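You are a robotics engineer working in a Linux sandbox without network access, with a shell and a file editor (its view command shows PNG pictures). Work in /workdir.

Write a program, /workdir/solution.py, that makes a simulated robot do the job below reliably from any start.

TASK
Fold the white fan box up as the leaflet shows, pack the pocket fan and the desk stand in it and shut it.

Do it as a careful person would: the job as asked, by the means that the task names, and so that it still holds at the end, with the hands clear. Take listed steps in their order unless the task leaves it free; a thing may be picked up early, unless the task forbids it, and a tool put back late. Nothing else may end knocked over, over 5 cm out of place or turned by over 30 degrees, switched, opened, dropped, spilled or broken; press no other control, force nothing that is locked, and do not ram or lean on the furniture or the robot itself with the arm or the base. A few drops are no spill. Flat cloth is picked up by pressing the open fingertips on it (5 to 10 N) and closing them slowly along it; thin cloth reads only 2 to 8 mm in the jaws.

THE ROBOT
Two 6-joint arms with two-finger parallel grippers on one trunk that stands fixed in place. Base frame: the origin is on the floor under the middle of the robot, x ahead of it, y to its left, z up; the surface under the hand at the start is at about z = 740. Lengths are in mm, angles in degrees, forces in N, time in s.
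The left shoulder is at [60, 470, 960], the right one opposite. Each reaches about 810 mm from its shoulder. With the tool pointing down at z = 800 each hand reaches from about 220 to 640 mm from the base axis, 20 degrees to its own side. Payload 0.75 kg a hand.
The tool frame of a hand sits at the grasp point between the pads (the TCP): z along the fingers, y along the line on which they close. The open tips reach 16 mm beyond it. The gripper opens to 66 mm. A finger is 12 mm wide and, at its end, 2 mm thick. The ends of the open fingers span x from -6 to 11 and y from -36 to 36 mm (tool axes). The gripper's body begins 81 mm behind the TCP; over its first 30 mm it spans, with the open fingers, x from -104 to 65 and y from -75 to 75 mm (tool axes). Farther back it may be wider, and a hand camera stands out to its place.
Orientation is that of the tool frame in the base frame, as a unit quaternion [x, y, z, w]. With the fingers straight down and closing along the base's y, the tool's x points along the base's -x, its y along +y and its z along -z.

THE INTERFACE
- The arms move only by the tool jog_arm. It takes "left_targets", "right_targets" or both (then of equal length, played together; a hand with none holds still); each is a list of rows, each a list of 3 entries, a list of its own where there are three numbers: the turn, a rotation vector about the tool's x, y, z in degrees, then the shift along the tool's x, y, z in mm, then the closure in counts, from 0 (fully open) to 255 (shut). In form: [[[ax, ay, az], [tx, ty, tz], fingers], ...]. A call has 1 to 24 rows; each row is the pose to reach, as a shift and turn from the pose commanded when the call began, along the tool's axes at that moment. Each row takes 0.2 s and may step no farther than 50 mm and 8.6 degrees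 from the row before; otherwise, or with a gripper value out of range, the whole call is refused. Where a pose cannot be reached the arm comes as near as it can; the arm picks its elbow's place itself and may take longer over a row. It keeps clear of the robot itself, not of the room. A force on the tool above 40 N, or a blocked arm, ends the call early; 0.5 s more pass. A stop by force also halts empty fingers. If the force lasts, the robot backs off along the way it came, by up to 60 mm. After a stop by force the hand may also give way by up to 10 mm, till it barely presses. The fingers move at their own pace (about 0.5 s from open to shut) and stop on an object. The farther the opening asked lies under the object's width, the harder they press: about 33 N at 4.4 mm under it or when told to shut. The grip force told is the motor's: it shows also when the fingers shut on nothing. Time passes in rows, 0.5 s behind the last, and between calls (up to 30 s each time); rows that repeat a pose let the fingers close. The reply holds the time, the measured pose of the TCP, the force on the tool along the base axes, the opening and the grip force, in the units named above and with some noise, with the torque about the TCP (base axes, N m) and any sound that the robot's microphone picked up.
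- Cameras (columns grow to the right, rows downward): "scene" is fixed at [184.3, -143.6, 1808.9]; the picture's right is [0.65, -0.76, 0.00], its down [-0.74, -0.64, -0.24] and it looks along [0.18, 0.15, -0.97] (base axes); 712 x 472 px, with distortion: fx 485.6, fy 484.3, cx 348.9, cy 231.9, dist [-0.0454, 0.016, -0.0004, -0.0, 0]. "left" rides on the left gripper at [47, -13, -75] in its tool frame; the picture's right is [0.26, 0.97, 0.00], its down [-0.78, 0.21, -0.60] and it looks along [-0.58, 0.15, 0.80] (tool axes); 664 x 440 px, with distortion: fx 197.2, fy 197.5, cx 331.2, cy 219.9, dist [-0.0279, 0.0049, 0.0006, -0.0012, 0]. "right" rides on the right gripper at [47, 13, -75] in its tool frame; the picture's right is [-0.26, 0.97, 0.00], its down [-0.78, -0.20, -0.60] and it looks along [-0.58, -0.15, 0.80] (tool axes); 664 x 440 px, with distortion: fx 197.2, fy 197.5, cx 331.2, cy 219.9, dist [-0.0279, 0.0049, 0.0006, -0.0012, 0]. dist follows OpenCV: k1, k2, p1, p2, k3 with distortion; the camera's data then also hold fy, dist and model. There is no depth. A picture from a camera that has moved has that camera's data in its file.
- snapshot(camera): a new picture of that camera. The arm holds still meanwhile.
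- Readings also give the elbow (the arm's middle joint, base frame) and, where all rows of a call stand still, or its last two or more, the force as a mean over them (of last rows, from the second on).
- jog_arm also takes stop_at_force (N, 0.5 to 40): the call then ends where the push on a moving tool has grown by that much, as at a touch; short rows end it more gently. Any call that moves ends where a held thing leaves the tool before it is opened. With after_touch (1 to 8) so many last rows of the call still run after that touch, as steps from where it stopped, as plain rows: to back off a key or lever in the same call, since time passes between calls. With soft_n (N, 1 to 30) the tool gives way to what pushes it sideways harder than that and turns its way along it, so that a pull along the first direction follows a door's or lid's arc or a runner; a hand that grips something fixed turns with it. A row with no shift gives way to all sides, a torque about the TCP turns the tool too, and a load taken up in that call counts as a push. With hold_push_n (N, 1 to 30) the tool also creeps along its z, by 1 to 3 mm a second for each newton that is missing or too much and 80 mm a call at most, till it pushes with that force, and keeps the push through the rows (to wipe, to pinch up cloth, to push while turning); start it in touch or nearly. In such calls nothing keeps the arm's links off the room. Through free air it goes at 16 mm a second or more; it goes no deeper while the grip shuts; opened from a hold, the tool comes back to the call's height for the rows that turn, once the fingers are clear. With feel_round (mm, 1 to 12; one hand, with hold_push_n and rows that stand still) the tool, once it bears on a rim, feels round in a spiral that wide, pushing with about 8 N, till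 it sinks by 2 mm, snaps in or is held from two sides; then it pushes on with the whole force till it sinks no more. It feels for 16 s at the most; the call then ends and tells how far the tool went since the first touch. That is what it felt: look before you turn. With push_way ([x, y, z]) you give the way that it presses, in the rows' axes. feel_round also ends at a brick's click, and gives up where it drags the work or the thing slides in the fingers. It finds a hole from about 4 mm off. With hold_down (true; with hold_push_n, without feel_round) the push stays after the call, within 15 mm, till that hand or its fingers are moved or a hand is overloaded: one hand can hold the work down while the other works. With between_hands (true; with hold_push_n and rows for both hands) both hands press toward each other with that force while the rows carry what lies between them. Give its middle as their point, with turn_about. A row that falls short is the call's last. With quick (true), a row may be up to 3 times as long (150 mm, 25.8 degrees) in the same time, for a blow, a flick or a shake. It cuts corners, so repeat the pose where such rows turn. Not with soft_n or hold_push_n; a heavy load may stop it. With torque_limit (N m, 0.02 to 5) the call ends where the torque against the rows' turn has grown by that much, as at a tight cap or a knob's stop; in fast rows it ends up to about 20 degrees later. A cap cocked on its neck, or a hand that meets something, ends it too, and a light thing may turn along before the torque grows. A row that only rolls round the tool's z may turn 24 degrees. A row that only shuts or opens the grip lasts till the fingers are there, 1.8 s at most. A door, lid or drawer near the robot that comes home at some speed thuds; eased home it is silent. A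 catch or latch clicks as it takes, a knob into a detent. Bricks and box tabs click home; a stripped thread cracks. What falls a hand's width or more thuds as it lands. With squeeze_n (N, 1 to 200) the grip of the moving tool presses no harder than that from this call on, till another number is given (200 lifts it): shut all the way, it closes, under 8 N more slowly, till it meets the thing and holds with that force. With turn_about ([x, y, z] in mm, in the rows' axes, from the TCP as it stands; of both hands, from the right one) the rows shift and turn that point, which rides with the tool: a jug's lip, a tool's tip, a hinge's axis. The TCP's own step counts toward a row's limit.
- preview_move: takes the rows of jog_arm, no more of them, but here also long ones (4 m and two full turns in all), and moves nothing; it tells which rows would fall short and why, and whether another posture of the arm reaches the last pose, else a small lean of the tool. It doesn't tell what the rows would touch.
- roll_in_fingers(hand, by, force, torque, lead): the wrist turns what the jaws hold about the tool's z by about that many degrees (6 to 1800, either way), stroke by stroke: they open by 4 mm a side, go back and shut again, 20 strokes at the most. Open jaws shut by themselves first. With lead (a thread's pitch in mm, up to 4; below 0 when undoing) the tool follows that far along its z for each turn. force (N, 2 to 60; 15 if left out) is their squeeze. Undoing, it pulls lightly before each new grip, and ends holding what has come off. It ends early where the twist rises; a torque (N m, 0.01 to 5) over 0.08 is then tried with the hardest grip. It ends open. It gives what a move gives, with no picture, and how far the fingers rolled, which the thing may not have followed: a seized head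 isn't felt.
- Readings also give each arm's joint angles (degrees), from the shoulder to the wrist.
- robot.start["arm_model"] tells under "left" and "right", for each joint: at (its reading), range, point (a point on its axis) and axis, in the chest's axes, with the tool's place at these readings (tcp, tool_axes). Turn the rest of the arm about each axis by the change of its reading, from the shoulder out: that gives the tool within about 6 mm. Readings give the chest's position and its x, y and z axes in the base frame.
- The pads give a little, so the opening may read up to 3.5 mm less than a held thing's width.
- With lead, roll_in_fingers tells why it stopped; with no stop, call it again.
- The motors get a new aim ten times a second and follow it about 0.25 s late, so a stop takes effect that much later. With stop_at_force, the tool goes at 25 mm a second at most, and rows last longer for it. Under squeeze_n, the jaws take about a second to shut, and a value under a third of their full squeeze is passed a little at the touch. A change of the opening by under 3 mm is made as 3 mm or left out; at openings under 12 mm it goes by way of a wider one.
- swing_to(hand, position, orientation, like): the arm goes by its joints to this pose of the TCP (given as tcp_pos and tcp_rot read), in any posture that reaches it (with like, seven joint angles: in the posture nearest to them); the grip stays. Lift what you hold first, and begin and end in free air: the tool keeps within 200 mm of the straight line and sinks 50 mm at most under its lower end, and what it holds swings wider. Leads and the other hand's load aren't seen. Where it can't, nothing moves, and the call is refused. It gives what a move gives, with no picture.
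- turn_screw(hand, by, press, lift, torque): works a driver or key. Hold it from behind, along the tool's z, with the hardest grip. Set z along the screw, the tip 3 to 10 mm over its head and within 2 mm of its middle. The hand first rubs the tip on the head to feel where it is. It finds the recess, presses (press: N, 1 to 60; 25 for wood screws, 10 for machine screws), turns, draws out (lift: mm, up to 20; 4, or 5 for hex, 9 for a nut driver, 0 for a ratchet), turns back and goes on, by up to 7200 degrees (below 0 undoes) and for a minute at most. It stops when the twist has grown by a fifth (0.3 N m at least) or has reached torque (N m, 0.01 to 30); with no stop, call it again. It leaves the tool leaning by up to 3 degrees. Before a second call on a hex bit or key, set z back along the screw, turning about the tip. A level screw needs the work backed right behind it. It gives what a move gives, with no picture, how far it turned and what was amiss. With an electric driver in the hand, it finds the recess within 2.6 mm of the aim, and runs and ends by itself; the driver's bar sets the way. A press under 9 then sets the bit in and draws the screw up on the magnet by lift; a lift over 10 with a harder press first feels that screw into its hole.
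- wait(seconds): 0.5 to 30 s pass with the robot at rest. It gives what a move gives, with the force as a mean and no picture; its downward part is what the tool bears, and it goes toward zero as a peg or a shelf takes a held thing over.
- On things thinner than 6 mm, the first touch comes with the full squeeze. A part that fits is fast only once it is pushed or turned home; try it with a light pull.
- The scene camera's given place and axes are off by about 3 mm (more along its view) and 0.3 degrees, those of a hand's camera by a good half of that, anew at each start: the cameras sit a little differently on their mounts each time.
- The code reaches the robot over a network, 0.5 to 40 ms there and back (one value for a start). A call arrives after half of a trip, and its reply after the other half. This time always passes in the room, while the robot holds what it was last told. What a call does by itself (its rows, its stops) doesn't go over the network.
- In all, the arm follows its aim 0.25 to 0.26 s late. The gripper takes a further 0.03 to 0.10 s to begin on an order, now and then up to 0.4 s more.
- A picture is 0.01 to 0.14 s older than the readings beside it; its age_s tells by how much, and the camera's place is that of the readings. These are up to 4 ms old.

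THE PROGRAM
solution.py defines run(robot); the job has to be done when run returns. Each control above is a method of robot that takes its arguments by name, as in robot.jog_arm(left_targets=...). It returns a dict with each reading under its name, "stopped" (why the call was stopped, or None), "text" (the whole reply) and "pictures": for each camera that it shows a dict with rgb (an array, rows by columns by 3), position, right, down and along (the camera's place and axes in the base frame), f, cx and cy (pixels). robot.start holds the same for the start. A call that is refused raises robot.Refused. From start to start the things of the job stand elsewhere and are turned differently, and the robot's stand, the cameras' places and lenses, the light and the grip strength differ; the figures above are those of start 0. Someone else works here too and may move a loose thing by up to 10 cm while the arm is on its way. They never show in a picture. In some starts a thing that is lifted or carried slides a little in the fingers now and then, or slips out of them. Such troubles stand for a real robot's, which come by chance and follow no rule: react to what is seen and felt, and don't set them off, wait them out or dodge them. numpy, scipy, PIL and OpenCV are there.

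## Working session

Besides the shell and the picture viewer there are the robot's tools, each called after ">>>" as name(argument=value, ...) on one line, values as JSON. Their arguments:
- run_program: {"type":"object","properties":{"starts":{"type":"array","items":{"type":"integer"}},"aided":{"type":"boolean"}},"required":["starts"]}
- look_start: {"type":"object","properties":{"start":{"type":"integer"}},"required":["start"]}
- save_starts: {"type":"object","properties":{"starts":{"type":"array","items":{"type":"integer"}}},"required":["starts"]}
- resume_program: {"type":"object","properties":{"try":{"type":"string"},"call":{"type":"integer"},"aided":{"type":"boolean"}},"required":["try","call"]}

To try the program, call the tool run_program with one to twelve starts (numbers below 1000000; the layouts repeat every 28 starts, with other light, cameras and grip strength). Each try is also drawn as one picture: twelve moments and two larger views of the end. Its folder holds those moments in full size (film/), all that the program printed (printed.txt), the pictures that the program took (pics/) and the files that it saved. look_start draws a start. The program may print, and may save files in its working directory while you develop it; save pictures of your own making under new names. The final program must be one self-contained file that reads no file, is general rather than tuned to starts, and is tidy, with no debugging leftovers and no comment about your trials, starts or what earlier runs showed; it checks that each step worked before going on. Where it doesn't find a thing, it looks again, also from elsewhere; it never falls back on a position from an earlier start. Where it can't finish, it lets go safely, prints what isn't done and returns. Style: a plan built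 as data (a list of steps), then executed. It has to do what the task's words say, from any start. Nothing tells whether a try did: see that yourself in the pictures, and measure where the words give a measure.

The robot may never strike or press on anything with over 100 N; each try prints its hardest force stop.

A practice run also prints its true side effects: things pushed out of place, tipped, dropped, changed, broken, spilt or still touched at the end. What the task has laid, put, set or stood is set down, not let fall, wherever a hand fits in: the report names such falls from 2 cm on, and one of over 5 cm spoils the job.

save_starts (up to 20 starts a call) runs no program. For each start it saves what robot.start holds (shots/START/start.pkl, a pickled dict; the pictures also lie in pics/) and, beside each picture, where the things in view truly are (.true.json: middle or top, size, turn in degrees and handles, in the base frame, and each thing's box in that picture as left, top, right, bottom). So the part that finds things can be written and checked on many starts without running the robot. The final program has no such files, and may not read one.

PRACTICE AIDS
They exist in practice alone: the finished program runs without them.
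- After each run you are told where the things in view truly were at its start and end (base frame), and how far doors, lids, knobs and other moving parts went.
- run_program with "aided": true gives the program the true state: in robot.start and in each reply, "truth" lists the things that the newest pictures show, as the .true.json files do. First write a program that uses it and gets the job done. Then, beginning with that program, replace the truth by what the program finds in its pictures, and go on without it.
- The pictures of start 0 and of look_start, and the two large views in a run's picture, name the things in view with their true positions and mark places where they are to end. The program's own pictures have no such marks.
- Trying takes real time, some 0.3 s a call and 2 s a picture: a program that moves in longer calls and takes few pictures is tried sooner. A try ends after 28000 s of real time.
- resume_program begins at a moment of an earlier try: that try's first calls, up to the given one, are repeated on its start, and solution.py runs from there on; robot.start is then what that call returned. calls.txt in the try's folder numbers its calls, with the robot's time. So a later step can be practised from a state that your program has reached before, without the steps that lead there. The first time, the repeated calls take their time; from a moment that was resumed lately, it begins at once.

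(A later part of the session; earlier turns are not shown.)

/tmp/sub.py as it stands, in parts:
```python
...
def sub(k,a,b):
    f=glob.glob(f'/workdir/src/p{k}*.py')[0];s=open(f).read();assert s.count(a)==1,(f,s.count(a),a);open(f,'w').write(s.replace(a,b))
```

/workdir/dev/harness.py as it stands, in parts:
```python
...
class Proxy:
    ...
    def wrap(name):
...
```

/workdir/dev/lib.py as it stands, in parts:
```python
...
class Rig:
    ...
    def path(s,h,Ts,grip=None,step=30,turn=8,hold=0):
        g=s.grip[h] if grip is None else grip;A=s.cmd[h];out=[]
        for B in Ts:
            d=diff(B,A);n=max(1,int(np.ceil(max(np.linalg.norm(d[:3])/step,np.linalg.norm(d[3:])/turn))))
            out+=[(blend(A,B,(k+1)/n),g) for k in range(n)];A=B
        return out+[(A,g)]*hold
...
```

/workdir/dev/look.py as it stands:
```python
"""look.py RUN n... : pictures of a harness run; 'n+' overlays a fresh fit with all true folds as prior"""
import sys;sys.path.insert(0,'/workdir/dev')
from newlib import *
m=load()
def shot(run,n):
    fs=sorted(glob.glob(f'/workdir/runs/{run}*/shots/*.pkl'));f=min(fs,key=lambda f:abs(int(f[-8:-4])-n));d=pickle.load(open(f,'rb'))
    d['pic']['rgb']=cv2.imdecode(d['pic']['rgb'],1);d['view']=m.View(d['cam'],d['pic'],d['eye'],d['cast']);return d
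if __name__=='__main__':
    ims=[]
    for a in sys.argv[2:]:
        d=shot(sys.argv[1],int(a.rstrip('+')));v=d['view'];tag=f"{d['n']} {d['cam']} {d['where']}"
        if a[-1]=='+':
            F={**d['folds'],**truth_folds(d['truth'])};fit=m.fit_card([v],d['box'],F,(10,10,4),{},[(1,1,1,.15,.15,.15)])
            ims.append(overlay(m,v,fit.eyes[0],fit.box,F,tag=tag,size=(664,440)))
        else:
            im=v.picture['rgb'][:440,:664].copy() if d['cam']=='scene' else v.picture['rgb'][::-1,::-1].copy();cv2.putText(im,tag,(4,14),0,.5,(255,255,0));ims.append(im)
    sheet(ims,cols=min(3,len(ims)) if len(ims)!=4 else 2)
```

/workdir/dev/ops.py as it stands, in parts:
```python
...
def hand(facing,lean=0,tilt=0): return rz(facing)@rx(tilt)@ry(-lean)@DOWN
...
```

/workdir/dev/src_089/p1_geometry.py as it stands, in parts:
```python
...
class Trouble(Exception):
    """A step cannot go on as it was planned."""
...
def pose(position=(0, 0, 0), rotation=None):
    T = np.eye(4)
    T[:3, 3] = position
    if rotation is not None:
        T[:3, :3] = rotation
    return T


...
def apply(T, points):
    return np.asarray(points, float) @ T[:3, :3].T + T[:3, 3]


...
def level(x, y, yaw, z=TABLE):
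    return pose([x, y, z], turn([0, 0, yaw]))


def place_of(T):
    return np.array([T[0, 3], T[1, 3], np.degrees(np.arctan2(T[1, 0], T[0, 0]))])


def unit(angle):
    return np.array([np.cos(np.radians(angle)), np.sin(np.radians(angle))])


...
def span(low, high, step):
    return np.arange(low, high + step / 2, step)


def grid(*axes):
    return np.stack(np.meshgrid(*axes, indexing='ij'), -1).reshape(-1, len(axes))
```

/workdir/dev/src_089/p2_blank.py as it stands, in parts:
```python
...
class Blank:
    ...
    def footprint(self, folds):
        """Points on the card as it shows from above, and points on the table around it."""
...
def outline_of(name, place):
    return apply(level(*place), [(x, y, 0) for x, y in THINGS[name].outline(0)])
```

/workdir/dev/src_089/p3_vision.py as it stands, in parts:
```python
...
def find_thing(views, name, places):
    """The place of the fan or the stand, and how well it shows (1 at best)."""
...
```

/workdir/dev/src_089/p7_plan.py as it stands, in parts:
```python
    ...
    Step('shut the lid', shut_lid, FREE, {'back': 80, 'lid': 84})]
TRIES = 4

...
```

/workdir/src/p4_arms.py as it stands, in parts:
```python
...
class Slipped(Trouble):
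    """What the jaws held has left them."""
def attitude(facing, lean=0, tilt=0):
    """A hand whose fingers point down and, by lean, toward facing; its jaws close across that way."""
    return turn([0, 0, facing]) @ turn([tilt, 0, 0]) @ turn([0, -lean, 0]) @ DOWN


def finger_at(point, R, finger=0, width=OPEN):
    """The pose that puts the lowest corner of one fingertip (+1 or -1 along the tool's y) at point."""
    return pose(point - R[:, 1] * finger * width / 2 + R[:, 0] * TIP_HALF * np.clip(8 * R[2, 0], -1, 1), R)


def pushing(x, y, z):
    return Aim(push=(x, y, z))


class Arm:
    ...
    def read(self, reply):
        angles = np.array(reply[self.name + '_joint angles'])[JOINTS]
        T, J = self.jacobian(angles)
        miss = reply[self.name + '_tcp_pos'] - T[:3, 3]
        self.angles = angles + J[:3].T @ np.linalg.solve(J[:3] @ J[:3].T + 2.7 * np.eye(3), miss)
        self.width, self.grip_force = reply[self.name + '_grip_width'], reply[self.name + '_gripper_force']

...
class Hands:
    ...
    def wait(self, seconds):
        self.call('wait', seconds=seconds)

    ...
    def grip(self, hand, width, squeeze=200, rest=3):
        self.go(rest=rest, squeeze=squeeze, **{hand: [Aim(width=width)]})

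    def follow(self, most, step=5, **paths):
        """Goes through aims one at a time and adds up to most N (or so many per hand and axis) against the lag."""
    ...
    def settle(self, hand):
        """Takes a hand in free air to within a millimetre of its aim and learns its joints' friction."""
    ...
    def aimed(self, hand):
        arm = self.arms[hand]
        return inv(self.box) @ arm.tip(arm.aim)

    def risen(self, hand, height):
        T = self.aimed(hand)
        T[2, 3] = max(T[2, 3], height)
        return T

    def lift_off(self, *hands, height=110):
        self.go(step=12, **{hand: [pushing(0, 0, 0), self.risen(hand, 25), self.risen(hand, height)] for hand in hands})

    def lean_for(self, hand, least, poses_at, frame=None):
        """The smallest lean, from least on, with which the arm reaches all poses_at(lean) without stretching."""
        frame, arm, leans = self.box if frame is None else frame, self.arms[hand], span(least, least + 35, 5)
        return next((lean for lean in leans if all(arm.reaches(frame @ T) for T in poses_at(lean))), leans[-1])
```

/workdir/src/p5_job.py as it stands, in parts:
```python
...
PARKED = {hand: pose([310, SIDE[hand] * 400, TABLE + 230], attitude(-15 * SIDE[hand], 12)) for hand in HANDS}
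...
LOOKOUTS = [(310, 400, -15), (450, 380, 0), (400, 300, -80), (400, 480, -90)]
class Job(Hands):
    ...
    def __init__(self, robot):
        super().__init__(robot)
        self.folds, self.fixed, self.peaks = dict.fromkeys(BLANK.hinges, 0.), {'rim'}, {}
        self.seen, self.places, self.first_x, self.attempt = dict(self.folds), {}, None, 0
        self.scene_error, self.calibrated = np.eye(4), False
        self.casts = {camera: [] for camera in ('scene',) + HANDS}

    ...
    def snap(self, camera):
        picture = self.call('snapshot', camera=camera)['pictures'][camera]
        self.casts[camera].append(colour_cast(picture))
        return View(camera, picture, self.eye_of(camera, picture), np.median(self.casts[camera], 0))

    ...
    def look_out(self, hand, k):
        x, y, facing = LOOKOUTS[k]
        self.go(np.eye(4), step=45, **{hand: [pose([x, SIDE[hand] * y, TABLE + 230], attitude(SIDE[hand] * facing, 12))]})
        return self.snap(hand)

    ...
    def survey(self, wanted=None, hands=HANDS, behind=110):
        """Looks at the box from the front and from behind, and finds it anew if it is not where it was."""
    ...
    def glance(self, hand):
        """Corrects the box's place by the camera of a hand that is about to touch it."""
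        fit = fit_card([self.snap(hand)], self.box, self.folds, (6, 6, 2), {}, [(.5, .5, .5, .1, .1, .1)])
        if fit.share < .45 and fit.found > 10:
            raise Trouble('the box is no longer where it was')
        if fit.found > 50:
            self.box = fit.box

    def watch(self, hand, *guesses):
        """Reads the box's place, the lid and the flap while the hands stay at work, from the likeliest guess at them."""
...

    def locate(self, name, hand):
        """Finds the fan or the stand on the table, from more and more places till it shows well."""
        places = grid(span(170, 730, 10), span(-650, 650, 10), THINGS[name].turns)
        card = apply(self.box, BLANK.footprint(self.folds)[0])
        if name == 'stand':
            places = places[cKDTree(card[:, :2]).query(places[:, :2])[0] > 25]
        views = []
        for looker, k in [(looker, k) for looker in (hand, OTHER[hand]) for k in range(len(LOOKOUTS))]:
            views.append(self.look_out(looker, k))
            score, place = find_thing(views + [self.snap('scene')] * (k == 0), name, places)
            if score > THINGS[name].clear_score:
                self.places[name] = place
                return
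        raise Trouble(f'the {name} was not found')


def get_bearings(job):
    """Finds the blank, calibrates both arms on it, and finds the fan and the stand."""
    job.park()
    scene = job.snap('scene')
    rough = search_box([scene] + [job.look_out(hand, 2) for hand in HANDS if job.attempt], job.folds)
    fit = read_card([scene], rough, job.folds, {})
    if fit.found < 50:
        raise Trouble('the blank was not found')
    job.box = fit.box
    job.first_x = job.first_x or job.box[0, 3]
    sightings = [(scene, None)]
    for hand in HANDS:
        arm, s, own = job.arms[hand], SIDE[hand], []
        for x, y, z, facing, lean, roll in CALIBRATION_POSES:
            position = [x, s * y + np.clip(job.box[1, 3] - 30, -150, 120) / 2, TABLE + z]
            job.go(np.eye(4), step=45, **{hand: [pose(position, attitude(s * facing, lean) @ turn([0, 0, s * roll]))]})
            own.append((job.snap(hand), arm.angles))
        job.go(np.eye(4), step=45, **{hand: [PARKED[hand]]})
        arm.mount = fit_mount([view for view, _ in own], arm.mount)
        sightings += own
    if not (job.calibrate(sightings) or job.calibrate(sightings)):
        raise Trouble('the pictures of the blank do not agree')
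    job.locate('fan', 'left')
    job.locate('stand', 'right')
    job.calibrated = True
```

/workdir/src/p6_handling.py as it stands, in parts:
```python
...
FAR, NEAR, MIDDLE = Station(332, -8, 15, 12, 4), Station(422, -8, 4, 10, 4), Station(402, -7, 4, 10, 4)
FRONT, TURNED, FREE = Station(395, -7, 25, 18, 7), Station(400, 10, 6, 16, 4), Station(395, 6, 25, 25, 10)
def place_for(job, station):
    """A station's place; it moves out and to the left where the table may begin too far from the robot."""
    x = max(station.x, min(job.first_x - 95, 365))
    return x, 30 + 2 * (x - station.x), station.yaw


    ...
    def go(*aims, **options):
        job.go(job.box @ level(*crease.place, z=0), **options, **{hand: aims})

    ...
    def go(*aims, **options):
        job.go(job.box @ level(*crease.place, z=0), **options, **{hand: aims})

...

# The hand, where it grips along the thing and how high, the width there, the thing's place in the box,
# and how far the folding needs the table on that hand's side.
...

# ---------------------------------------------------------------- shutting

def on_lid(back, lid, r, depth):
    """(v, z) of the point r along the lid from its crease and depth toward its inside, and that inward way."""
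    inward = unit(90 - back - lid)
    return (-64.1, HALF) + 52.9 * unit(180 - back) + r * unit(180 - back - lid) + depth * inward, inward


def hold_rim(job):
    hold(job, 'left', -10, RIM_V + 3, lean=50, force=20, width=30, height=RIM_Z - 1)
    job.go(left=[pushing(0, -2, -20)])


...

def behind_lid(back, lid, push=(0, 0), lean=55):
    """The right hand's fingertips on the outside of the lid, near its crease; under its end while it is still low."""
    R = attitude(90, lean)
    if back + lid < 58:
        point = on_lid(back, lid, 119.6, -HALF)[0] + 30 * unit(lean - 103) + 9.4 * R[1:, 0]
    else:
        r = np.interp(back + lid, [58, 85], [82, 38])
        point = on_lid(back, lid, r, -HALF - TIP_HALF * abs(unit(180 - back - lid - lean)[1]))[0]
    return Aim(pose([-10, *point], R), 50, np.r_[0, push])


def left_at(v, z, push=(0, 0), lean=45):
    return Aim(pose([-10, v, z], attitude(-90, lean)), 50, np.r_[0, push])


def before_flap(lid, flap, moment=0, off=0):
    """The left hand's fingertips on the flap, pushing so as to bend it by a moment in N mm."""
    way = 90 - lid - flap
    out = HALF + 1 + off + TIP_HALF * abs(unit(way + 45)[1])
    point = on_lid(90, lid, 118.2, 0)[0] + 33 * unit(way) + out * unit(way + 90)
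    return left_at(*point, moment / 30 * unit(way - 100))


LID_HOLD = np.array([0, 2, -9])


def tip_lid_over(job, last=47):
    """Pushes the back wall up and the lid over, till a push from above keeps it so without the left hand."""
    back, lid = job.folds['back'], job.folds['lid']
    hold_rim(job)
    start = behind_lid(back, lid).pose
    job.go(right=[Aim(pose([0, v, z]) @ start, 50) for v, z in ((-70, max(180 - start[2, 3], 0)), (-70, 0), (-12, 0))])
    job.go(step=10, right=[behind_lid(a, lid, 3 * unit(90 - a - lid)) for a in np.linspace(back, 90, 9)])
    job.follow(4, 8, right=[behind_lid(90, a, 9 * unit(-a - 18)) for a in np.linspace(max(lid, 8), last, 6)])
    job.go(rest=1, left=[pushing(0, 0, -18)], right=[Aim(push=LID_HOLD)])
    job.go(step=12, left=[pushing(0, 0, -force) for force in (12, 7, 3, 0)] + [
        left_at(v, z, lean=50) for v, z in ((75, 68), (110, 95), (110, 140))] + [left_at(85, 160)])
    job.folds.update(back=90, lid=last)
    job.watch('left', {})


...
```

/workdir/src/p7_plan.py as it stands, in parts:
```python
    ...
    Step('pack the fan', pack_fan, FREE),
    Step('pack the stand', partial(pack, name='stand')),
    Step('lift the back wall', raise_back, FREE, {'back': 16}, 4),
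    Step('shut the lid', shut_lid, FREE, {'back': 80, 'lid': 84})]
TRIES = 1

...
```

```bash
cd /workdir && W=220 dev/w 091 755 790
```

```text
## runs/091_start22
755 tip_lid_over:511 r:-5.4,-44.5,80.5 e4.6,-6.6,-1.5 w50 p-4,8,-4 F-6,-9,7 |406,23,10 lid=39 Nbe=95
756 tip_lid_over:512 l:-9.4,60.6,57.4 e0.6,0.0,-1.3 w30 p0,0,-18 F-1,4,19 r:-5.6,-43.1,77.8 e4.4,-5.2,-4.2 w50 p-0,2,-9 F-0,-4,10 |406,23,10 lid=45
757 tip_lid_over:513 l:-9.2,83.7,160.6 e0.8,-1.3,0.6 w50 p0,0,0 F2,-1,-4 |406,23,10 lid=47
759 watch left 404.1,27.1,10.3 d -0.6,-0.5,-0.0 n306 s0.90 err -1.9,4.1,0.3 back*=91/91 lid*=47/47 flap*=45/44 Nfe=86/90
760 tuck_flap:531 l:-10.8,54.7,157.0 e-0.8,-1.0,1.8 w50 p0,0,0 F-4,5,1 |406,23,10
761 tuck_flap:532 l:-11.3,55.5,135.9 e-1.3,-0.1,-1.6 w50 p0,-0,-1 F1,-0,4 |406,23,10
762 lead:528 l:-11.4,60.6,121.2 e-1.5,1.2,-4.3 w50 p0,-2,-4 F1,-0,3 r:-4.4,-40.5,74.7 e1.0,0.1,-1.1 w50 p-0,2,-1 F-6,-4,3 |406,23,10 lid=53 flap=50
763 lead:528 l:-11.4,59.5,115.5 e-1.4,1.5,-4.0 w50 p0,-4,-4 F-2,5,4 r:-5.2,-39.0,75.1 e0.1,1.7,-0.7 w50 p-0,4,-1 F-4,-3,2 |406,23,10 flap=57
764 lead:528 l:-8.9,53.1,115.2 e1.1,-2.2,1.2 w50 p0,-7,-4 F-4,8,4 r:-4.8,-38.8,75.2 e0.6,1.9,-0.6 w50 p-0,6,-2 F-4,-5,3 |406,23,9 Nbe=93 flap=61
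765 lead:528 l:-8.4,49.9,110.8 e1.6,-1.9,1.8 w50 p0,-8,-4 F-4,10,4 r:-4.4,-39.0,75.4 e1.0,1.7,-0.5 w50 p-0,7,-2 F-8,-7,2 |407,23,9 Nbe=91 flap=73
766 lead:528 l:-7.7,46.9,108.2 e2.3,-1.8,2.7 w50 p0,-9,-3 F-4,12,6 r:-3.7,-39.7,75.5 e1.7,1.0,-0.4 w50 p-0,7,-2 F-7,-8,5 |407,23,9 lid=55 flap=80
767 lead:528 l:-4.2,42.5,106.5 e5.9,-2.5,3.8 w50 p0,-9,-2 F-3,11,7 r:-0.4,-43.4,75.5 e5.0,-2.7,-0.3 w50 p-0,8,-2 F-6,-9,5 |411,22,9 lid=59 back=86
768 lead:528 l:-3.9,41.4,104.1 e6.2,0.4,3.7 w50 p0,-8,-2 F-4,14,6 r:0.2,-44.2,75.5 e5.6,-3.5,-0.3 w50 p-0,9,-2 F-3,-9,5 |411,22,9 lid=62 back=85 flap=84
769 lead:528 l:-3.8,40.3,103.5 e6.2,-0.8,3.1 w50 p0,-8,-3 F-1,11,6 r:0.6,-44.4,75.9 e6.0,-3.7,0.0 w50 p-0,10,-2 F-5,-9,6 |411,22,9
771 watch left 405.5,27.9,10.0 d 1.6,0.6,-0.3 n182 s0.71 err -5.5,5.9,1.0 back*=85/84 lid*=61/63 flap*=101/84 Fbe=97/93 Nfe=86/90 Nbe=96/91
772 lead:528 l:-5.7,42.5,97.6 e4.3,-1.4,4.8 w50 p0,-10,-1 F0,6,4 r:-0.3,-43.3,74.6 e5.1,-4.2,0.4 w50 p-0,10,-4 F-7,-10,8 |411,22,9 lid=66 flap=86 Fbe=91
773 lead:528 l:-5.5,46.6,87.9 e4.5,0.0,2.8 w50 p0,-10,-1 F1,6,4 r:-0.4,-41.3,72.5 e5.0,-3.7,0.2 w50 p-0,11,-5 F-6,-10,7 |411,22,9 lid=70 Nbe=89 Fbe=89
774 lead:528 l:-5.2,49.9,79.7 e4.8,1.1,2.3 w50 p0,-10,-1 F1,7,4 r:-0.2,-39.7,70.3 e5.1,-3.5,-0.1 w50 p-0,12,-6 F-9,-12,10 |411,22,9 lid=73
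775 lead:528 l:-4.6,49.8,79.1 e5.3,-1.4,9.5 w50 p0,-10,-2 F-4,15,17 r:0.3,-39.3,70.1 e5.7,-4.4,1.7 w50 p-0,13,-7 F-8,-14,13 |411,22,9
776 lead:528 l:-3.9,49.4,79.0 e6.1,-3.7,17.2 w50 p0,-9,-2 F-7,21,24 r:0.9,-39.1,70.1 e6.2,-5.3,3.7 w50 p-0,15,-8 F-13,-19,18 |411,22,9
777 >> stopped in row 2 (left hand): the force on the tool passed its limit at 41 N (the readings are from after the stop); the commanded pose is now the measured one
777 lead:528 l:-1.2,50.7,78.8 e8.7,-3.7,25.2 w50 p0,-8,-2 F0,4,0 r:4.2,-42.1,70.2 e9.6,-9.3,6.0 w50 p-0,15,-11 F-2,-2,0 |415,18,10 lid=75 flap=68
777 !! trouble lead:528 stopped in row 2 (left hand): the force on the tool passed its limit at 41 N (the readings are from after the stop); the commanded pose is now the measured one
778 let_go:44 l:-0.7,51.1,78.3 e0.6,0.3,-0.5 w66 p0,0,0 F-0,1,0 r:4.3,-41.9,70.4 e0.1,0.2,0.2 w65 p0,0,0 F-2,-0,1 |414,17,10 flap=64
779 let_go:44 l:-5.8,86.8,111.5 e-3.7,-1.8,-1.8 w66 p0,0,0 F3,-6,-4 r:0.4,-89.7,100.7 e-2.6,1.6,-3.4 w65 p0,0,0 F8,4,-5 |414,18,10 lid=46 back=58 flap=50
780 let_go:44 l:-3.7,86.6,170.0 e-1.5,-1.9,-0.0 w66 p0,0,0 F0,-1,-5 r:1.6,-90.3,167.2 e-1.4,1.0,-2.8 w65 p0,0,0 F1,2,-5 |414,18,10 lid=43 back=52
781 let_go:49 l:-29.5,382.0,226.2 e-27.3,293.4,56.2 w66 p0,0,0 F5,-3,0 |414,18,10
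782 let_go:49 r:-167.8,-403.7,226.9 e-170.9,-312.3,56.9 w65 p0,0,0 F6,1,2 |414,18,10
782 !! FAILED stopped in row 2 (left hand): the force on the tool passed its limit at 41 N (the readings are from after the stop); the commanded pose is now the measured one
783 let_go:44 l:-29.7,382.7,226.0 e-0.2,0.7,-0.1 w66 p0,0,0 F-1,-0,-1 r:-168.3,-404.0,226.5 e-0.5,-0.3,-0.4 w65 p0,0,0 F-1,-0,-3 |414,18,10
784 let_go:44 l:-29.6,382.6,226.1 e-0.1,0.6,-0.0 w66 p0,0,0 F-2,1,-2 r:-168.3,-403.9,226.6 e-0.4,-0.2,-0.3 w65 p0,0,0 F-0,-1,-2 |414,18,10
785 let_go:44 l:-29.5,382.5,226.3 e0.0,0.6,0.1 w66 p0,0,0 F-2,2,-1 r:-168.2,-403.9,226.7 e-0.3,-0.3,-0.2 w65 p0,0,0 F-0,0,-2 |414,18,10
786 let_go:49 l:-30.1,382.8,226.1 e-0.6,0.8,-0.1 w66 p0,0,0 F3,-1,-1 |414,18,10
787 let_go:49 r:-168.2,-404.4,226.5 e-0.3,-0.7,-0.4 w65 p0,0,0 F7,1,2 |414,18,10
```

```bash
cd /workdir; python3 dev/look.py 091 770+ 771+
```

```text
(no output)
```

View /tmp/m.png

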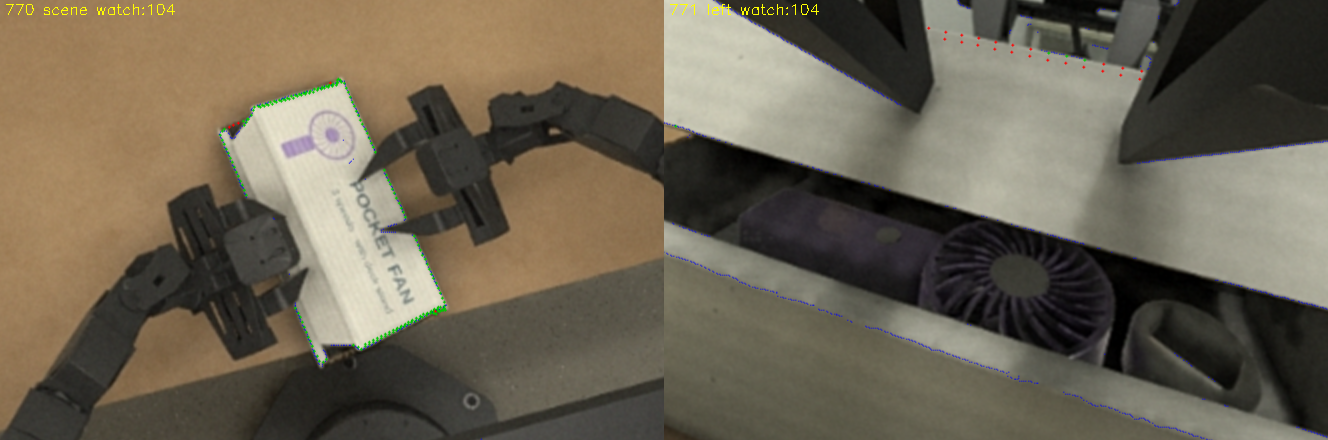

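```bash
cd /workdir && python3 - <<'E'
f='src/p6_handling.py';s=open(f).read()
i=s.index('def behind_lid')
s=s[:i]+'''def behind_lid(back, lid, push=(0, 0), lean=55):
    """The right hand's fingertips on the outside of the lid; under its end while it is still low."""
    R = attitude(90, lean)
    if back + lid < 58:
        point = on_lid(back, lid, 119.6, -HALF)[0] + 30 * unit(lean - 103) + 9.4 * R[1:, 0]
    else:
        r = np.interp(back + lid, [58, 90], [82, 60])
        point = on_lid(back, lid, r, -HALF - TIP_HALF * abs(unit(180 - back - lid - lean)[1]))[0]
    return Aim(pose([-10, *point], R), 50, np.r_[0, push])


def before_box(v, z):
    return pose([-10, v, z], attitude(-90, 50))


def shoehorn(v, z, force=0):
    """The left hand tilted so that the outer face of one finger stands upright, with its tip at (v, z)."""
    return Aim(finger_at((-10, v, z), attitude(0, 5, -27), -1, 40), 40, np.r_[0, force * unit(195)])


def flap_tip(lid, flap):
    return on_lid(90, lid, 118.2, 0)[0] + 44.5 * unit(90 - lid - flap)


def tip_lid_over(job, last=56):
    """Pushes the back wall up and the lid over, till a push from above keeps it so without the left hand."""
    back, lid = job.folds['back'], job.folds['lid']
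    hold_rim(job)
    start = behind_lid(back, lid).pose
    job.go(right=[Aim(pose([0, v, z]) @ start, 50) for v, z in ((-70, max(180 - start[2, 3], 0)), (-70, 0), (-12, 0))])
    job.go(step=10, right=[behind_lid(a, lid, 2.5 * unit(90 - a - lid)) for a in np.linspace(back, 90, 9)])
    job.follow(5, 8, right=[behind_lid(90, a, 5.5 * unit(-a)) for a in np.linspace(max(lid, 8), last, 6)])
    job.go(rest=1, left=[pushing(0, 0, -18)], right=[pushing(0, 1.5, -5.5)])
    job.go(step=12, left=[pushing(0, 0, -force) for force in (12, 7, 3, 0)] + [
        before_box(v, z) for v, z in ((75, 66), (115, 90), (110, 145))])
    job.folds.update(back=90, lid=last)
    job.watch('left', {})


def tuck_flap(job, bent=110):
    """Bends the flap in by its edge with a left finger, and lowers the lid till the flap has slid down it into the box."""
    lid, flap = job.folds['lid'], job.folds['flap']
    offset = inv(job.box) @ job.arms['right'].tip() @ inv(behind_lid(90, lid).pose)

    def lead(*stages):
        tips = [flap_tip(*stage[:2]) for stage in stages]
        right = [behind_lid(90, at, force * unit(-at) + (2, 0)) for at, _, force in stages]
        job.follow({'left': (0, 7, 3), 'right': (0, 6, 6)}, left=[shoehorn(v + 3, max(z - 12, 47), 6.5) for v, z in tips],
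                   right=[aim._replace(pose=offset @ aim.pose) for aim in right])

    v, z = flap_tip(lid, flap)
    job.go(left=[shoehorn(v + 30, z + 10), shoehorn(v + 14, z - 8)])
    job.go(step=5, left=[shoehorn(v + 3, z - 11)])
    low = np.clip(lid, 56, 62)
    lead(*[(low, angle, 7) for angle in (*np.linspace(flap + 10, bent, 6), bent)])
    if job.aimed('left')[1, 3] - (inv(job.box) @ job.arms['left'].tip())[1, 3] < -4:
        raise Trouble('the flap does not bend in')
    lead(*[(angle, bent, 8) for angle in np.linspace(low + 3, 68, 3)])
    lead(*[(angle, bent, force) for angle, force in ((70, 12), (73, 15), (75, 16), (75, 16))])
    job.go(step=4, left=[shoehorn(54, 52), shoehorn(62, 62), shoehorn(70, 72)])
    job.go(left=[before_box(110, 145)], right=[pushing(0, 1, -7)])
    job.watch('left', {'lid': 75, 'flap': 98}, {'lid': 75, 'flap': 65})
    if job.folds['flap'] < 82:
        raise Trouble('the flap is not behind the front wall')


def shut_lid(job):
    if job.folds['back'] + job.folds['lid'] < 150:
        tip_lid_over(job)
        tuck_flap(job)
    else:
        job.go(right=[behind_lid(90, 50)])
    job.go(step=4, right=[behind_lid(90, 92, (0, -8), 45)])
    job.go(rest=3, right=[pushing(0, 0, -16)])
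    job.wait(6)
    job.lift_off('right', height=150)
    job.folds.update(back=89, lid=93, flap=86)
    job.wait(5)

'''
open(f,'w').write(s)
E
```

```text
(no output)
```

>>> resume_program(try="087_start22", call=742, aided=true)

```text
start 22: the program ran to its end; ended at 1248 s after 51 calls; force stops 0; side effects: none; picture: runs/092_start22/film.png
truly, at the start (base frame, mm): white fan box middle [445.0, 54.0, 741.0], turned 167.0 degrees; pocket fan middle [448.0, 418.0, 751.0], turned 18.0 degrees; white fan box inside top [445.0, 53.0, 743.0], turned 167.0 degrees; desk stand middle [614.0, -264.0, 748.0], turned 168.0 degrees; white fan box right lid wing middle [268.0, -89.0, 741.0], turned to 0.0 degrees (shut 90.0, open 0.0); white fan box lid middle [406.0, -118.0, 741.0], turned to -0.0 degrees (shut 90.0, open 0.0); white fan box back wall middle [425.0, -34.0, 741.0], turned to -0.0 degrees (shut 90.0, open 0.0); white fan box right back ear middle [276.0, 0.0, 741.0], turned to 0.0 degrees (shut 90.0, open 0.0); white fan box lid flap middle [388.0, -197.0, 741.0], turned to -0.0 degrees (shut 90.0, open 0.0); white fan box right side middle [296.0, 88.0, 741.0], turned to 0.0 degrees (shut 90.0, open 0.0); white fan box right front ear middle [316.0, 176.0, 741.0], turned to -0.0 degrees (shut 90.0, open 0.0); white fan box left lid wing middle [544.0, -152.0, 741.0], turned to 0.0 degrees (shut 90.0, open 0.0); white fan box inner wall middle [479.0, 201.0, 741.0], turned to -0.0 degrees (shut 90.0, open 0.0); white fan box wall top middle [472.0, 172.0, 741.0], turned to -0.0 degrees (shut 90.0, open 0.0); white fan box left back ear middle [575.0, -67.0, 741.0], turned to 0.0 degrees (shut 90.0, open 0.0); white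 fan box front wall middle [466.0, 143.0, 741.0], turned to -0.0 degrees (shut 90.0, open 0.0)
truly, at the end (base frame, mm): white fan box middle [405.0, 24.0, 741.0], turned -170.0 degrees; white fan box inside top [405.0, 22.0, 743.0], turned -170.0 degrees; white fan box wall top middle [394.0, 84.0, 795.0], turned to 89.6 degrees (shut 90.0, open 0.0); white fan box front wall middle [393.0, 87.0, 768.0], turned to 89.5 degrees (shut 90.0, open 0.0); white fan box inner wall middle [395.0, 80.0, 769.0], turned to 89.7 degrees (shut 90.0, open 0.0); white fan box lid flap middle [395.0, 76.0, 766.0], turned to 84.3 degrees (shut 90.0, open 0.0); white fan box right back ear middle [321.0, -54.0, 768.0], turned to 89.5 degrees (shut 90.0, open 0.0); white fan box back wall middle [417.0, -40.0, 768.0], turned to 87.8 degrees (shut 90.0, open 0.0); white fan box lid middle [406.0, 17.0, 791.0], turned to 95.4 degrees (shut 90.0, open 0.0)
truly, parts that move: white fan box right lid wing turns from 90 (shut) to 0 (open) degrees: 0 at the start, 0 to 99.3 on the way, 98.5 at the end; white fan box lid turns from 90 (shut) to 0 (open) degrees: -0 at the start, -0 to 95.4 on the way, 95.4 at the end; white fan box back wall turns from 90 (shut) to 0 (open) degrees: -0 at the start, -0 to 90.6 on the way, 87.8 at the end; white fan box right back ear turns from 90 (shut) to 0 (open) degrees: 0 at the start, 0 to 91.8 on the way, 89.5 at the end; white fan box lid flap turns from 90 (shut) to 0 (open) degrees: -0 at the start, -0 to 107.2 on the way, 84.3 at the end; white fan box right side turns from 90 (shut) to 0 (open) degrees: 0 at the start, 0 to 90.2 on the way, 90.2 at the end; white fan box right front ear turns from 90 (shut) to 0 (open) degrees: -0 at the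 start, -0 to -0 on the way, -0 at the end; white fan box left lid wing turns from 90 (shut) to 0 (open) degrees: 0 at the start, 0 to 99.6 on the way, 98.9 at the end
```

```bash
cd /workdir && W=220 dev/w 092 755 792
```

```text
## runs/092_start22
755 tip_lid_over:509 r:-8.5,-17.9,88.8 e1.5,-1.8,-1.7 w50 p-5,8,-3 F-5,-7,4 |406,23,10 lid=56
756 tip_lid_over:510 l:-8.6,60.5,57.2 e1.4,-0.0,-1.5 w31 p0,0,-18 F1,4,21 r:-9.4,-16.8,87.0 e0.7,-0.6,-3.5 w50 p-0,2,-6 F-3,-3,6 |406,23,10 lid=58
757 tip_lid_over:511 l:-9.4,108.1,147.4 e0.6,-1.9,2.4 w30 p0,0,0 F1,-1,-5 |406,23,10
759 watch left 405.7,27.9,10.3 d 1.5,0.1,-0.0 n309 s0.89 err -0.3,4.9,0.3 back*=90/90 lid*=59/59 flap*=44/44 Fbe=97/93 Nfe=86/90 Nbe=96/92
760 tuck_flap:529 l:-7.4,111.3,90.0 e-0.5,-1.1,1.9 w39 p0,0,0 F-4,4,2 |406,23,10
761 tuck_flap:530 l:-6.0,99.4,86.9 e0.9,-2.0,1.8 w39 p0,0,0 F-4,7,2 |406,23,10 lid=60
762 lead:525 l:-4.9,98.1,77.6 e2.0,-0.9,0.9 w39 p0,-6,-2 F-4,9,2 r:-10.7,-16.2,84.6 e0.6,0.5,-1.6 w50 p-0,6,-6 F-2,-5,8 |407,23,10 flap=53
763 lead:525 l:-4.7,94.0,69.6 e2.2,-0.8,0.4 w39 p0,-6,-2 F-4,8,4 r:-10.6,-16.1,84.6 e0.7,0.6,-1.6 w50 p-0,5,-6 F-4,-6,6 |407,23,10 flap=64
764 lead:525 l:-4.8,88.8,62.2 e2.2,-0.4,-0.4 w39 p0,-6,-2 F-4,10,3 r:-10.7,-16.3,84.3 e0.7,0.4,-1.9 w50 p-0,5,-5 F-5,-6,6 |407,23,10 lid=62 flap=74
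765 lead:525 l:-4.9,83.0,56.9 e2.0,0.4,-0.3 w39 p0,-6,-2 F-4,9,2 r:-10.6,-16.4,84.1 e0.7,0.3,-2.1 w50 p-0,5,-4 F-4,-5,5 |407,23,10 flap=84
766 lead:525 l:-4.8,74.8,52.0 e2.2,-0.1,-1.2 w38 p0,-6,-2 F-4,10,3 r:-10.6,-16.5,84.1 e0.7,0.2,-2.2 w50 p-0,5,-4 F-3,-5,5 |407,23,10 flap=96
767 lead:525 l:-4.4,67.0,50.2 e2.5,0.4,-0.5 w38 p0,-6,-2 F-5,10,1 r:-10.1,-16.4,84.6 e1.3,0.2,-1.6 w50 p-0,5,-3 F-3,-6,5 |407,23,9 flap=107
768 lead:525 l:-4.3,66.6,50.3 e2.6,-0.0,-0.4 w39 p0,-6,-1 F-4,10,1 r:-10.0,-16.3,84.7 e1.3,0.3,-1.5 w50 p-0,5,-3 F-2,-5,4 |407,23,9
769 lead:525 l:-4.1,67.7,44.4 e2.8,0.3,-0.6 w39 p0,-6,-2 F0,2,2 r:-9.7,-15.5,82.4 e1.6,-0.5,-1.4 w50 p-0,6,-7 F-3,-4,8 |407,23,9 lid=65
770 lead:525 l:-4.0,69.0,39.1 e2.9,1.1,-0.0 w39 p0,-6,-2 F2,1,1 r:-10.1,-14.6,80.0 e1.2,-1.0,-1.3 w50 p-0,6,-7 F-7,-6,10 |407,23,9 lid=68 flap=104
771 lead:525 l:-4.1,69.4,38.1 e2.8,1.4,-0.1 w39 p0,-7,-1 F-0,4,4 r:-9.9,-13.3,79.7 e1.4,-1.0,1.1 w50 p-0,5,-7 F-6,-7,10 |407,23,9 flap=106
772 lead:525 l:-5.0,68.8,37.6 e1.9,0.8,-0.6 w39 p0,-6,-2 F-2,4,3 r:-11.0,-13.5,69.8 e0.3,-2.1,-7.1 w50 p-0,6,-11 F-3,-5,8 |407,23,10 lid=80 back=88 flap=103
773 lead:525 l:-4.9,68.1,36.6 e2.0,0.5,-1.6 w38 p0,-7,-2 F-5,9,1 r:-16.0,-8.2,66.6 e-4.7,2.1,-7.5 w50 p-0,7,-12 F-4,-4,11 |407,23,10 lid=86 Nbe=90 flap=101 Fbe=90
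774 lead:525 l:-4.1,66.8,37.2 e2.8,-0.3,-1.0 w38 p0,-7,-1 F-5,9,0 r:-15.3,-7.2,66.0 e-4.1,2.4,-6.3 w50 p-0,6,-11 F-5,-4,10 |408,22,9
775 lead:525 l:-4.4,65.5,37.9 e2.6,-1.6,-0.2 w39 p0,-7,-1 F-3,8,-0 r:-14.4,-6.8,66.2 e-3.2,2.8,-6.2 w50 p-0,5,-9 F-4,-3,8 |408,20,10
776 tuck_flap:537 l:-8.9,87.6,62.6 e-2.0,-0.4,-0.6 w39 p0,0,0 F4,-6,-5 |405,24,10 lid=89 flap=90
777 tuck_flap:538 l:-10.0,108.5,146.8 e0.0,-1.5,1.8 w39 p0,0,0 F0,-1,-4 r:-14.2,-8.6,62.6 e-3.0,1.0,-9.7 w50 p-0,1,-7 F3,1,4 |405,24,10
779 watch left 404.6,29.2,11.2 d -0.8,1.5,0.9 n298 s0.78 err -0.4,5.2,1.2 back*=86/87 lid*=91/89 flap*=98/90 Fbe=97/90 Nfe=86/90 Nbe=96/90
780 shut_lid:550 r:-9.8,-3.1,55.8 e0.2,0.9,-1.4 w50 p0,0,-8 F-5,-4,10 |405,24,10 lid=95 flap=84
781 shut_lid:551 r:-10.7,-2.6,55.4 e-0.7,1.3,-1.9 w50 p0,0,-16 F-4,-1,18 |405,24,10
782 shut_lid:552 |405,24,10
783 shut_lid:553 r:-11.8,-1.7,148.8 e-1.8,2.3,-1.2 w50 p0,0,0 F0,1,-5 |405,24,10
784 shut_lid:555 |405,24,10
785 survey:83 l:-0.2,108.7,170.8 e-0.2,-1.3,0.8 w66 p0,0,0 F-5,5,1 r:2.9,-271.3,169.7 e2.9,-1.3,-0.3 w66 p0,0,0 F8,1,-2 |405,24,10
788 survey  402.0,28.8,11.2 d -2.7,0.1,-0.0 n452 s0.83 err -3.0,4.8,1.2 back*=85/88 lid*=92/95 Fbe=97/90 Ns=94/90 Nfe=86/90 Nbe=96/90 Nw=102/98
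788 == DONE
789 let_go:44 l:2.5,108.2,171.0 e-0.1,-1.7,1.0 w66 p0,0,0 F-4,5,-0 r:4.8,-272.3,169.8 e2.0,-2.2,-0.2 w66 p0,0,0 F7,1,-2 |405,24,10
790 let_go:44 l:2.5,108.1,171.0 e-0.1,-1.8,1.0 w66 p0,0,0 F-4,4,-0 r:4.7,-272.3,169.9 e1.9,-2.2,-0.1 w66 p0,0,0 F7,0,-2 |405,24,10
791 let_go:44 l:2.6,108.1,171.1 e-0.0,-1.9,1.1 w66 p0,0,0 F-4,4,-1 r:4.7,-272.3,170.0 e1.9,-2.2,0.0 w66 p0,0,0 F7,0,-2 |405,24,10
792 let_go:49 l:-18.3,380.2,226.2 e-20.9,270.2,56.2 w66 p0,0,0 F5,-3,1 |405,24,10
```

```bash
cd /workdir; grep -h " find " runs/08[57]*/out.txt | cut -c1-70 | awk '{print $3,$4,$5,$6,$8}' | column -c 200 | head -30; grep -h -A22 "== 17" runs/087_start16/out.txt | cut -c1-200 | grep -v glance | tail -12
```

```text
607 . pack:423 l:39.2,-7.0,85.6 e-1.8,-0.0,1.8 w29 p0,0,0 F-6,12,-1 | 400,30,742,10 fan@[430  31 829]9
609 . set_down:399 l:40.6,-7.4,10.2 e-0.3,-0.5,0.4 w29 p0,0,-4 F-7,10,8 | 400,30,741,10 fan@[435  30 754]9
610 . set_down:400 l:40.5,-6.4,6.7 e-0.4,0.6,-3.1 w39 p0,0,0 F-4,7,1 | 400,30,742,10
611 . set_down:401 l:42.2,-8.2,90.1 e1.2,-1.2,1.3 w39 p0,0,0 F0,-1,-5 | 400,30,742,10
612 . survey:82 l:0.1,110.8,170.7 e0.1,0.8,0.7 w64 p0,0,0 F6,-6,-3 r:-0.4,-107.2,170.7 e-0.4,2.8,0.7 w66 p0,0,0 F-9,-5,-2 | 400,30,742,10
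615 survey  399.3,34.8,9.8 d -3.8,-0.2,1.1 n513 s0.81 err -0.7,4.8,-0.2
615 find fan 3 0.80 436,36,10 true 435,30,9
615 !! trouble pack_fan:435 the fan does not lie in its place in the box
616 . let_go:44 l:5.5,111.1,170.7 e-0.4,1.0,0.7 w64 p0,0,0 F5,-7,-2 r:1.5,-106.9,171.0 e-0.2,3.0,1.0 w66 p0,0,0 F-8,-5,-1 | 400,30,742,10
617 . let_go:44 l:5.5,111.4,170.7 e-0.4,1.3,0.7 w64 p0,0,0 F5,-6,-2 r:1.6,-106.8,171.0 e-0.0,3.1,1.0 w66 p0,0,0 F-7,-4,-1 | 400,30,742,10
618 . let_go:44 l:5.4,111.5,170.7 e-0.5,1.4,0.7 w64 p0,0,0 F5,-6,-3 r:1.6,-106.7,171.1 e-0.0,3.2,1.1 w66 p0,0,0 F-7,-5,-1 | 400,30,742,10
619 . let_go:49 l:-25.6,373.4,226.6 e-31.5,263.4,56.6 w64 p0,0,0 F6,-3,1 | 400,30,742,10bash: column: command not found
```

```bash
cd /workdir && grep -h " find " runs/08[57]*/out.txt | awk '{printf "%s%s:%s ", substr($3,1,1),$4,$5}'; echo; grep -A40 "== 18" runs/087_start0/out.txt | cut -c1-180 | grep -v glance | head -22
```

```text
0find:the f2:0.76 s2:0.93 f2:0.76 f1:0.80 f2:0.68 f2:0.72 f1:0.75 f3:0.76 s2:0.91 s1:0.96 0find:the f2:0.90 s2:0.89 s2:0.88 s1:1.00 0find:the f2:0.78 s2:0.97 f2:0.77 f1:0.92 f3:0.70 s2:0.95 s1:1.00 0find:the f2:0.73 s2:0.94 0find:the f2:0.97 s2:1.00 f2:0.94 f1:0.97 f3:0.69 s2:1.00 s1:1.00 0find:the f2:0.76 s2:0.99 f2:0.76 f1:0.95 f3:0.69 s2:1.00 s1:1.00 0find:the f2:0.75 s2:0.94 f2:0.75 f1:0.91 f2:0.65 f1:0.77 f3:0.80 f2:0.46 f2:0.52 f3:0.41 f4:0.24 f6:0.30 f6:0.31 f7:0.38 f8:0.39 f2:0.46 f2:0.53 f3:0.52 f4:0.28 f6:0.34 f6:0.34 f7:0.41 f8:0.41 f2:0.43 f2:0.45 f3:0.51 f4:0.29 f6:0.35 f6:0.35 f7:0.42 f8:0.42 0find:the f2:0.94 s2:0.89 s2:0.89 s1:1.00 f2:0.90 f1:0.97 f3:0.68 s2:1.00 s1:0.96 0find:the f2:0.74 s2:0.92 f2:0.71 f1:0.99 f3:0.51 s2:0.83 s1:1.00 
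605 == 18 pack the stand
606 . pack:418 l:-19.9,387.1,228.3 e3.2,7.3,-1.7 w66 p0,0,0 F6,-1,1 | 404,30,741,10
607 . look_out:40 r:-171.8,-401.8,235.4 e-3.4,5.1,5.4 w66 p0,0,0 F6,1,1 | 404,30,741,10
609 find stand 2 1.00 500,-341,0 true 502,-345,-103
610 . take:378 r:-16.1,-391.9,113.5 e-0.9,-1.0,-1.5 w66 p0,0,0 F-7,0,1 | 404,30,741,10
611 find stand 1 1.00 501,-340,0 true 502,-345,-103
612 . take:386 r:28.3,-384.1,46.0 e-2.0,-1.5,1.0 w66 p0,0,0 F2,1,4 | 404,30,741,10
613 . take:387 r:28.4,-384.7,4.6 e-2.0,-2.2,-0.4 w66 p0,0,0 F-1,-0,3 | 404,30,741,10
614 . take:388 r:28.6,-383.5,3.4 e-1.8,-0.9,-1.6 w45 p0,0,0 F1,1,3 | 404,30,741,10
615 . pack:422 r:29.3,-382.6,85.4 e-1.0,0.0,0.4 w45 p0,0,0 F-0,0,-5 | 404,30,741,10 stand@[ 503 -343  831]-103
616 . pack:423 r:-88.5,-0.6,81.9 e-2.5,0.4,-0.9 w45 p0,0,0 F-7,-8,0 | 404,30,741,10 stand@[319  13 830]-113
618 . set_down:399 r:-86.6,-1.4,3.3 e-0.6,-0.4,-5.5 w45 p0,0,-4 F0,2,9 | 404,30,741,10 stand@[320  14 752]-113
619 . set_down:400 r:-86.7,-0.9,2.6 e-0.6,0.2,-6.2 w55 p0,0,0 F-1,-2,2 | 404,30,741,10
620 . set_down:401 r:-87.6,-1.6,83.4 e-1.6,-0.6,-4.4 w55 p0,0,0 F0,-1,-4 | 404,29,741,10
621 . survey:82 l:-0.4,116.3,166.0 e-0.4,6.3,-4.0 w66 p0,0,0 F-5,5,0 r:-1.2,-110.9,169.9 e-1.2,-0.9,-0.1 w65 p0,0,0 F-9,-4,-0 | 404,29,741,10
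624 survey  402.0,30.2,10.6 d 0.9,-2.7,0.0 n527 s0.76 err -2.0,1.2,0.6 flap=48/52 Ffe=85/90 Nfe=84/90
624 == 19 lift the back wall
625 . hold:9 l:-9.8,65.8,170.4 e0.2,5.3,1.6 w66 p0,0,0 F1,-1,4 | 404,29,741,10
627 . hold:11 l:-5.4,62.1,86.6 e4.6,1.5,2.9 w30 p0,0,0 F2,-2,3 | 404,29,741,10
628 . hold:12 l:-7.2,63.6,55.2 e2.8,3.1,-3.5 w30 p0,0,-22 F0,1,24 | 404,29,741,10
629 . hold_rim:448 l:-7.3,64.9,53.4 e2.7,4.3,-5.3 w30 p0,-3,-22 F1,1,22 | 404,29,741,10 inner=88
630 . raise_back:461 r:-100.5,-208.1,112.3 e4.5,-0.9,0.4 w65 p0,0,0 F8,3,-2 | 404,29,741,10
```

```bash
cd /workdir && python3 - <<'E'
import sys;sys.path.insert(0,'dev')
from sub import sub
f='src/p6_handling.py';s=open(f).read()
i=s.index("# The hand, where it grips along");j=s.index('# ---------------------------------------------------------------- shutting')
s=s[:i]+'''# The hand, where it grips along the thing and how high, the width there, and how far the folding
# needs the table on that hand's side.
Packing = namedtuple('Packing', 'hand grip_at height width room')
PACKING = {'fan': Packing('left', 12, 6, 30, 220), 'stand': Packing('right', 0, 6, 46, 290)}
STAND_FACING, FLAP_V = 20, 52


def take(job, name, least_lean=15):
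    """Grips a thing where it lies; returns the hand's pose in the thing's frame."""
    (hand, grip_at, height, width, _), arm = PACKING[name], job.arms[PACKING[name].hand]

    def grasp_at(lean):
        return pose([grip_at, 0, height], attitude(facing - job.places[name][2], lean))

    def still_there(back, up):
        job.go(np.eye(4), **{hand: [Aim(pose([*(-back * unit(facing)), up]) @ level(*job.places[name]) @ grasp_at(lean), OPEN)]})
        return job.look_again(name, hand) < 10

    for _ in range(5):
        facing = wrap(job.places[name][2] + 20, 90) - 20 if name == 'fan' else STAND_FACING
        lean = job.lean_for(hand, least_lean, lambda lean: [pose([0, 0, z]) @ grasp_at(lean) for z in (0, 110)],
                            level(*job.places[name]))
        job.go(**{hand: [job.risen(hand, 110)]})
        if still_there(45, 110) and still_there(15, 62):
            break
    else:
        raise Trouble(f'the {name} does not stay in one place')
    grasp, frame = grasp_at(lean), level(*job.places[name])
    job.go(frame, step=15, **{hand: [pose([0, 0, z]) @ grasp for z in (45, 28)]})
    job.settle(hand)
    job.go(frame, step=10, **{hand: [grasp]})
    job.grip(hand, 0, squeeze=25, rest=7)
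    if abs(arm.width - width + 1.5) > 5:
        raise Trouble(f'the {name} is not between the fingers')
    return grasp


def set_down(job, name, goal):
    """Lowers a held thing till it stands, lets it go and lifts the hand; goal is the hand's pose."""
    hand, width = PACKING[name].hand, PACKING[name].width
    job.go(step=8, **{hand: [pose([0, 0, 1]) @ goal, pushing(0, 0, -4)]})
    if job.arms[hand].width < width - 8:
        raise Slipped(f'the {name} has slipped out')
    job.go(rest=3, squeeze=200, **{hand: [Aim(None, width + 9, (0, 0, 0))]})
    job.go(step=15, **{hand: [pose([0, 0, 80]) @ goal]})


def make_room(job):
    """Moves the fan and the stand outward if they lie where the blank is to be folded."""
    for name, (hand, *_, room) in PACKING.items():
        if (SIDE[hand] * outline_of(name, job.places[name])[:, 1]).min() < room + (hand == 'left') * place_for(job, FAR)[1]:
            grasp = take(job, name)
            x, _, yaw = job.places[name]
            place = np.array([np.clip(x, 330, 480), SIDE[hand] * 390, yaw])
            goal = inv(job.box) @ level(*place) @ grasp
            job.go(step=15, **{hand: [job.risen(hand, grasp[2, 3] + 12), pose([0, 0, 12]) @ goal]})
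            set_down(job, name, goal)
            job.places[name] = place


def put_in(job, name, grasp, place):
    hand, goal = PACKING[name].hand, level(*place, CARD) @ grasp
    job.go(np.eye(4), step=45, **{OTHER[hand]: [PARKED[OTHER[hand]]]})
    job.go(step=15, **{hand: [job.risen(hand, 85)]})
    job.go(step=20, **{hand: [pose([0, 0, 75]) @ goal]})
    job.glance(hand)
    set_down(job, name, goal)
    job.places[name] = place_of(job.box @ level(*place, 0))


def beside_handle(fan):
    """The middle (u, v) of the room between the fan's handle and the flap's way, and that room's width."""
    u = 45 * np.sign(unit(fan[2])[0])
    edge = fan[1] + (u - fan[0]) * np.tan(np.radians(fan[2])) + 15 / abs(unit(fan[2])[0])
    return (u, (edge + FLAP_V) / 2), FLAP_V - edge


def pack_fan(job):
    """Lays the fan in the box aslant, with its handle toward the back, so that the stand fits beside it."""
    grasp = take(job, 'fan')
    put_in(job, 'fan', grasp, (-14, -19, -13) if grasp[0, 0] < 0 else (14, -19, 193))
    near = job.places['fan'] + grid(span(-40, 40, 10), span(-40, 40, 10), span(-30, 30, 15))
    score, job.places['fan'] = find_thing(job.survey(), 'fan', near)
    job.packed_fan = place_of(inv(job.box) @ level(*job.places['fan']))
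    u, v, _ = outline_of('fan', job.packed_fan).T
    if score < .3 or np.abs(u).max() > 112 or v.min() < -63 or v.max() > FLAP_V or beside_handle(job.packed_fan)[1] < 54:
        raise Trouble('the fan does not lie in its place in the box')


def pack_stand(job, facing=80):
    spot = beside_handle(job.packed_fan)[0]
    lean = job.lean_for('right', 15, lambda lean: [pose([*spot, z], attitude(facing, lean)) for z in (8, 90)])
    put_in(job, 'stand', take(job, 'stand', lean), (*spot, facing - STAND_FACING))


'''+s[j:]
open(f,'w').write(s)
sub(6,"((70, 12), (73, 15), (75, 16), (75, 16))","((70, 9), (72, 10), (75, 11), (75, 11))")
sub(7,"Step('pack the stand', partial(pack, name='stand')),","Step('pack the stand', pack_stand, FREE),")
sub(7,"TRIES = 1","TRIES = 4")
f='src/p5_job.py';s=open(f).read()
i=s.index("    def locate");j=s.index('def get_bearings')
s=s[:i]+'''    def seek(self, name, views, places):
        """The best of the places for a thing; the white stand is not looked for on the white card."""
        if name == 'stand':
            card = apply(self.box, BLANK.footprint(self.folds)[0])
            places = places[cKDTree(card[:, :2]).query(places[:, :2])[0] > 25]
        return find_thing(views, name, places) if len(places) else (0, None)

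    def locate(self, name, hand):
        """Finds the fan or the stand on the table, from more and more places till it shows well."""
        places, views = grid(span(170, 730, 10), span(-650, 650, 10), THINGS[name].turns), []
        for looker, k in [(looker, k) for looker in (hand, OTHER[hand]) for k in range(len(LOOKOUTS))]:
            views.append(self.look_out(looker, k))
            score, place = self.seek(name, views + [self.snap('scene')] * (k == 0), places)
            if score > THINGS[name].clear_score:
                self.places[name] = place
                return
        raise Trouble(f'the {name} was not found')

    def look_again(self, name, hand):
        """Finds a thing anew from a hand above it, or else from afar; returns how far it lies from where it did."""
        before = self.places[name]
        near = before + grid(span(-130, 130, 10), span(-130, 130, 10), THINGS[name].turns)
        score, place = self.seek(name, [self.snap(hand)], near)
        if score < THINGS[name].clear_score - .1:
            self.go(**{hand: [self.risen(hand, 150)]})
            self.locate(name, hand)
            return np.inf
        self.places[name] = place
        return np.abs(outline_of(name, place) - outline_of(name, before)).max()


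'''+s[j:]
open(f,'w').write(s)
sub(5,"self.seen, self.places, self.first_x, self.attempt = dict(self.folds), {}, None, 0","self.seen, self.places, self.packed_fan, self.first_x, self.attempt = dict(self.folds), {}, None, None, 0")
E
cat src/p*.py > solution.py; python3 -c "import solution"; python3 -m pyflakes solution.py 2>&1 | head
```

```text
python3.13: No module named pyflakes
```

```bash
cd /workdir && dev/go ""
```

```text
(no output)
```

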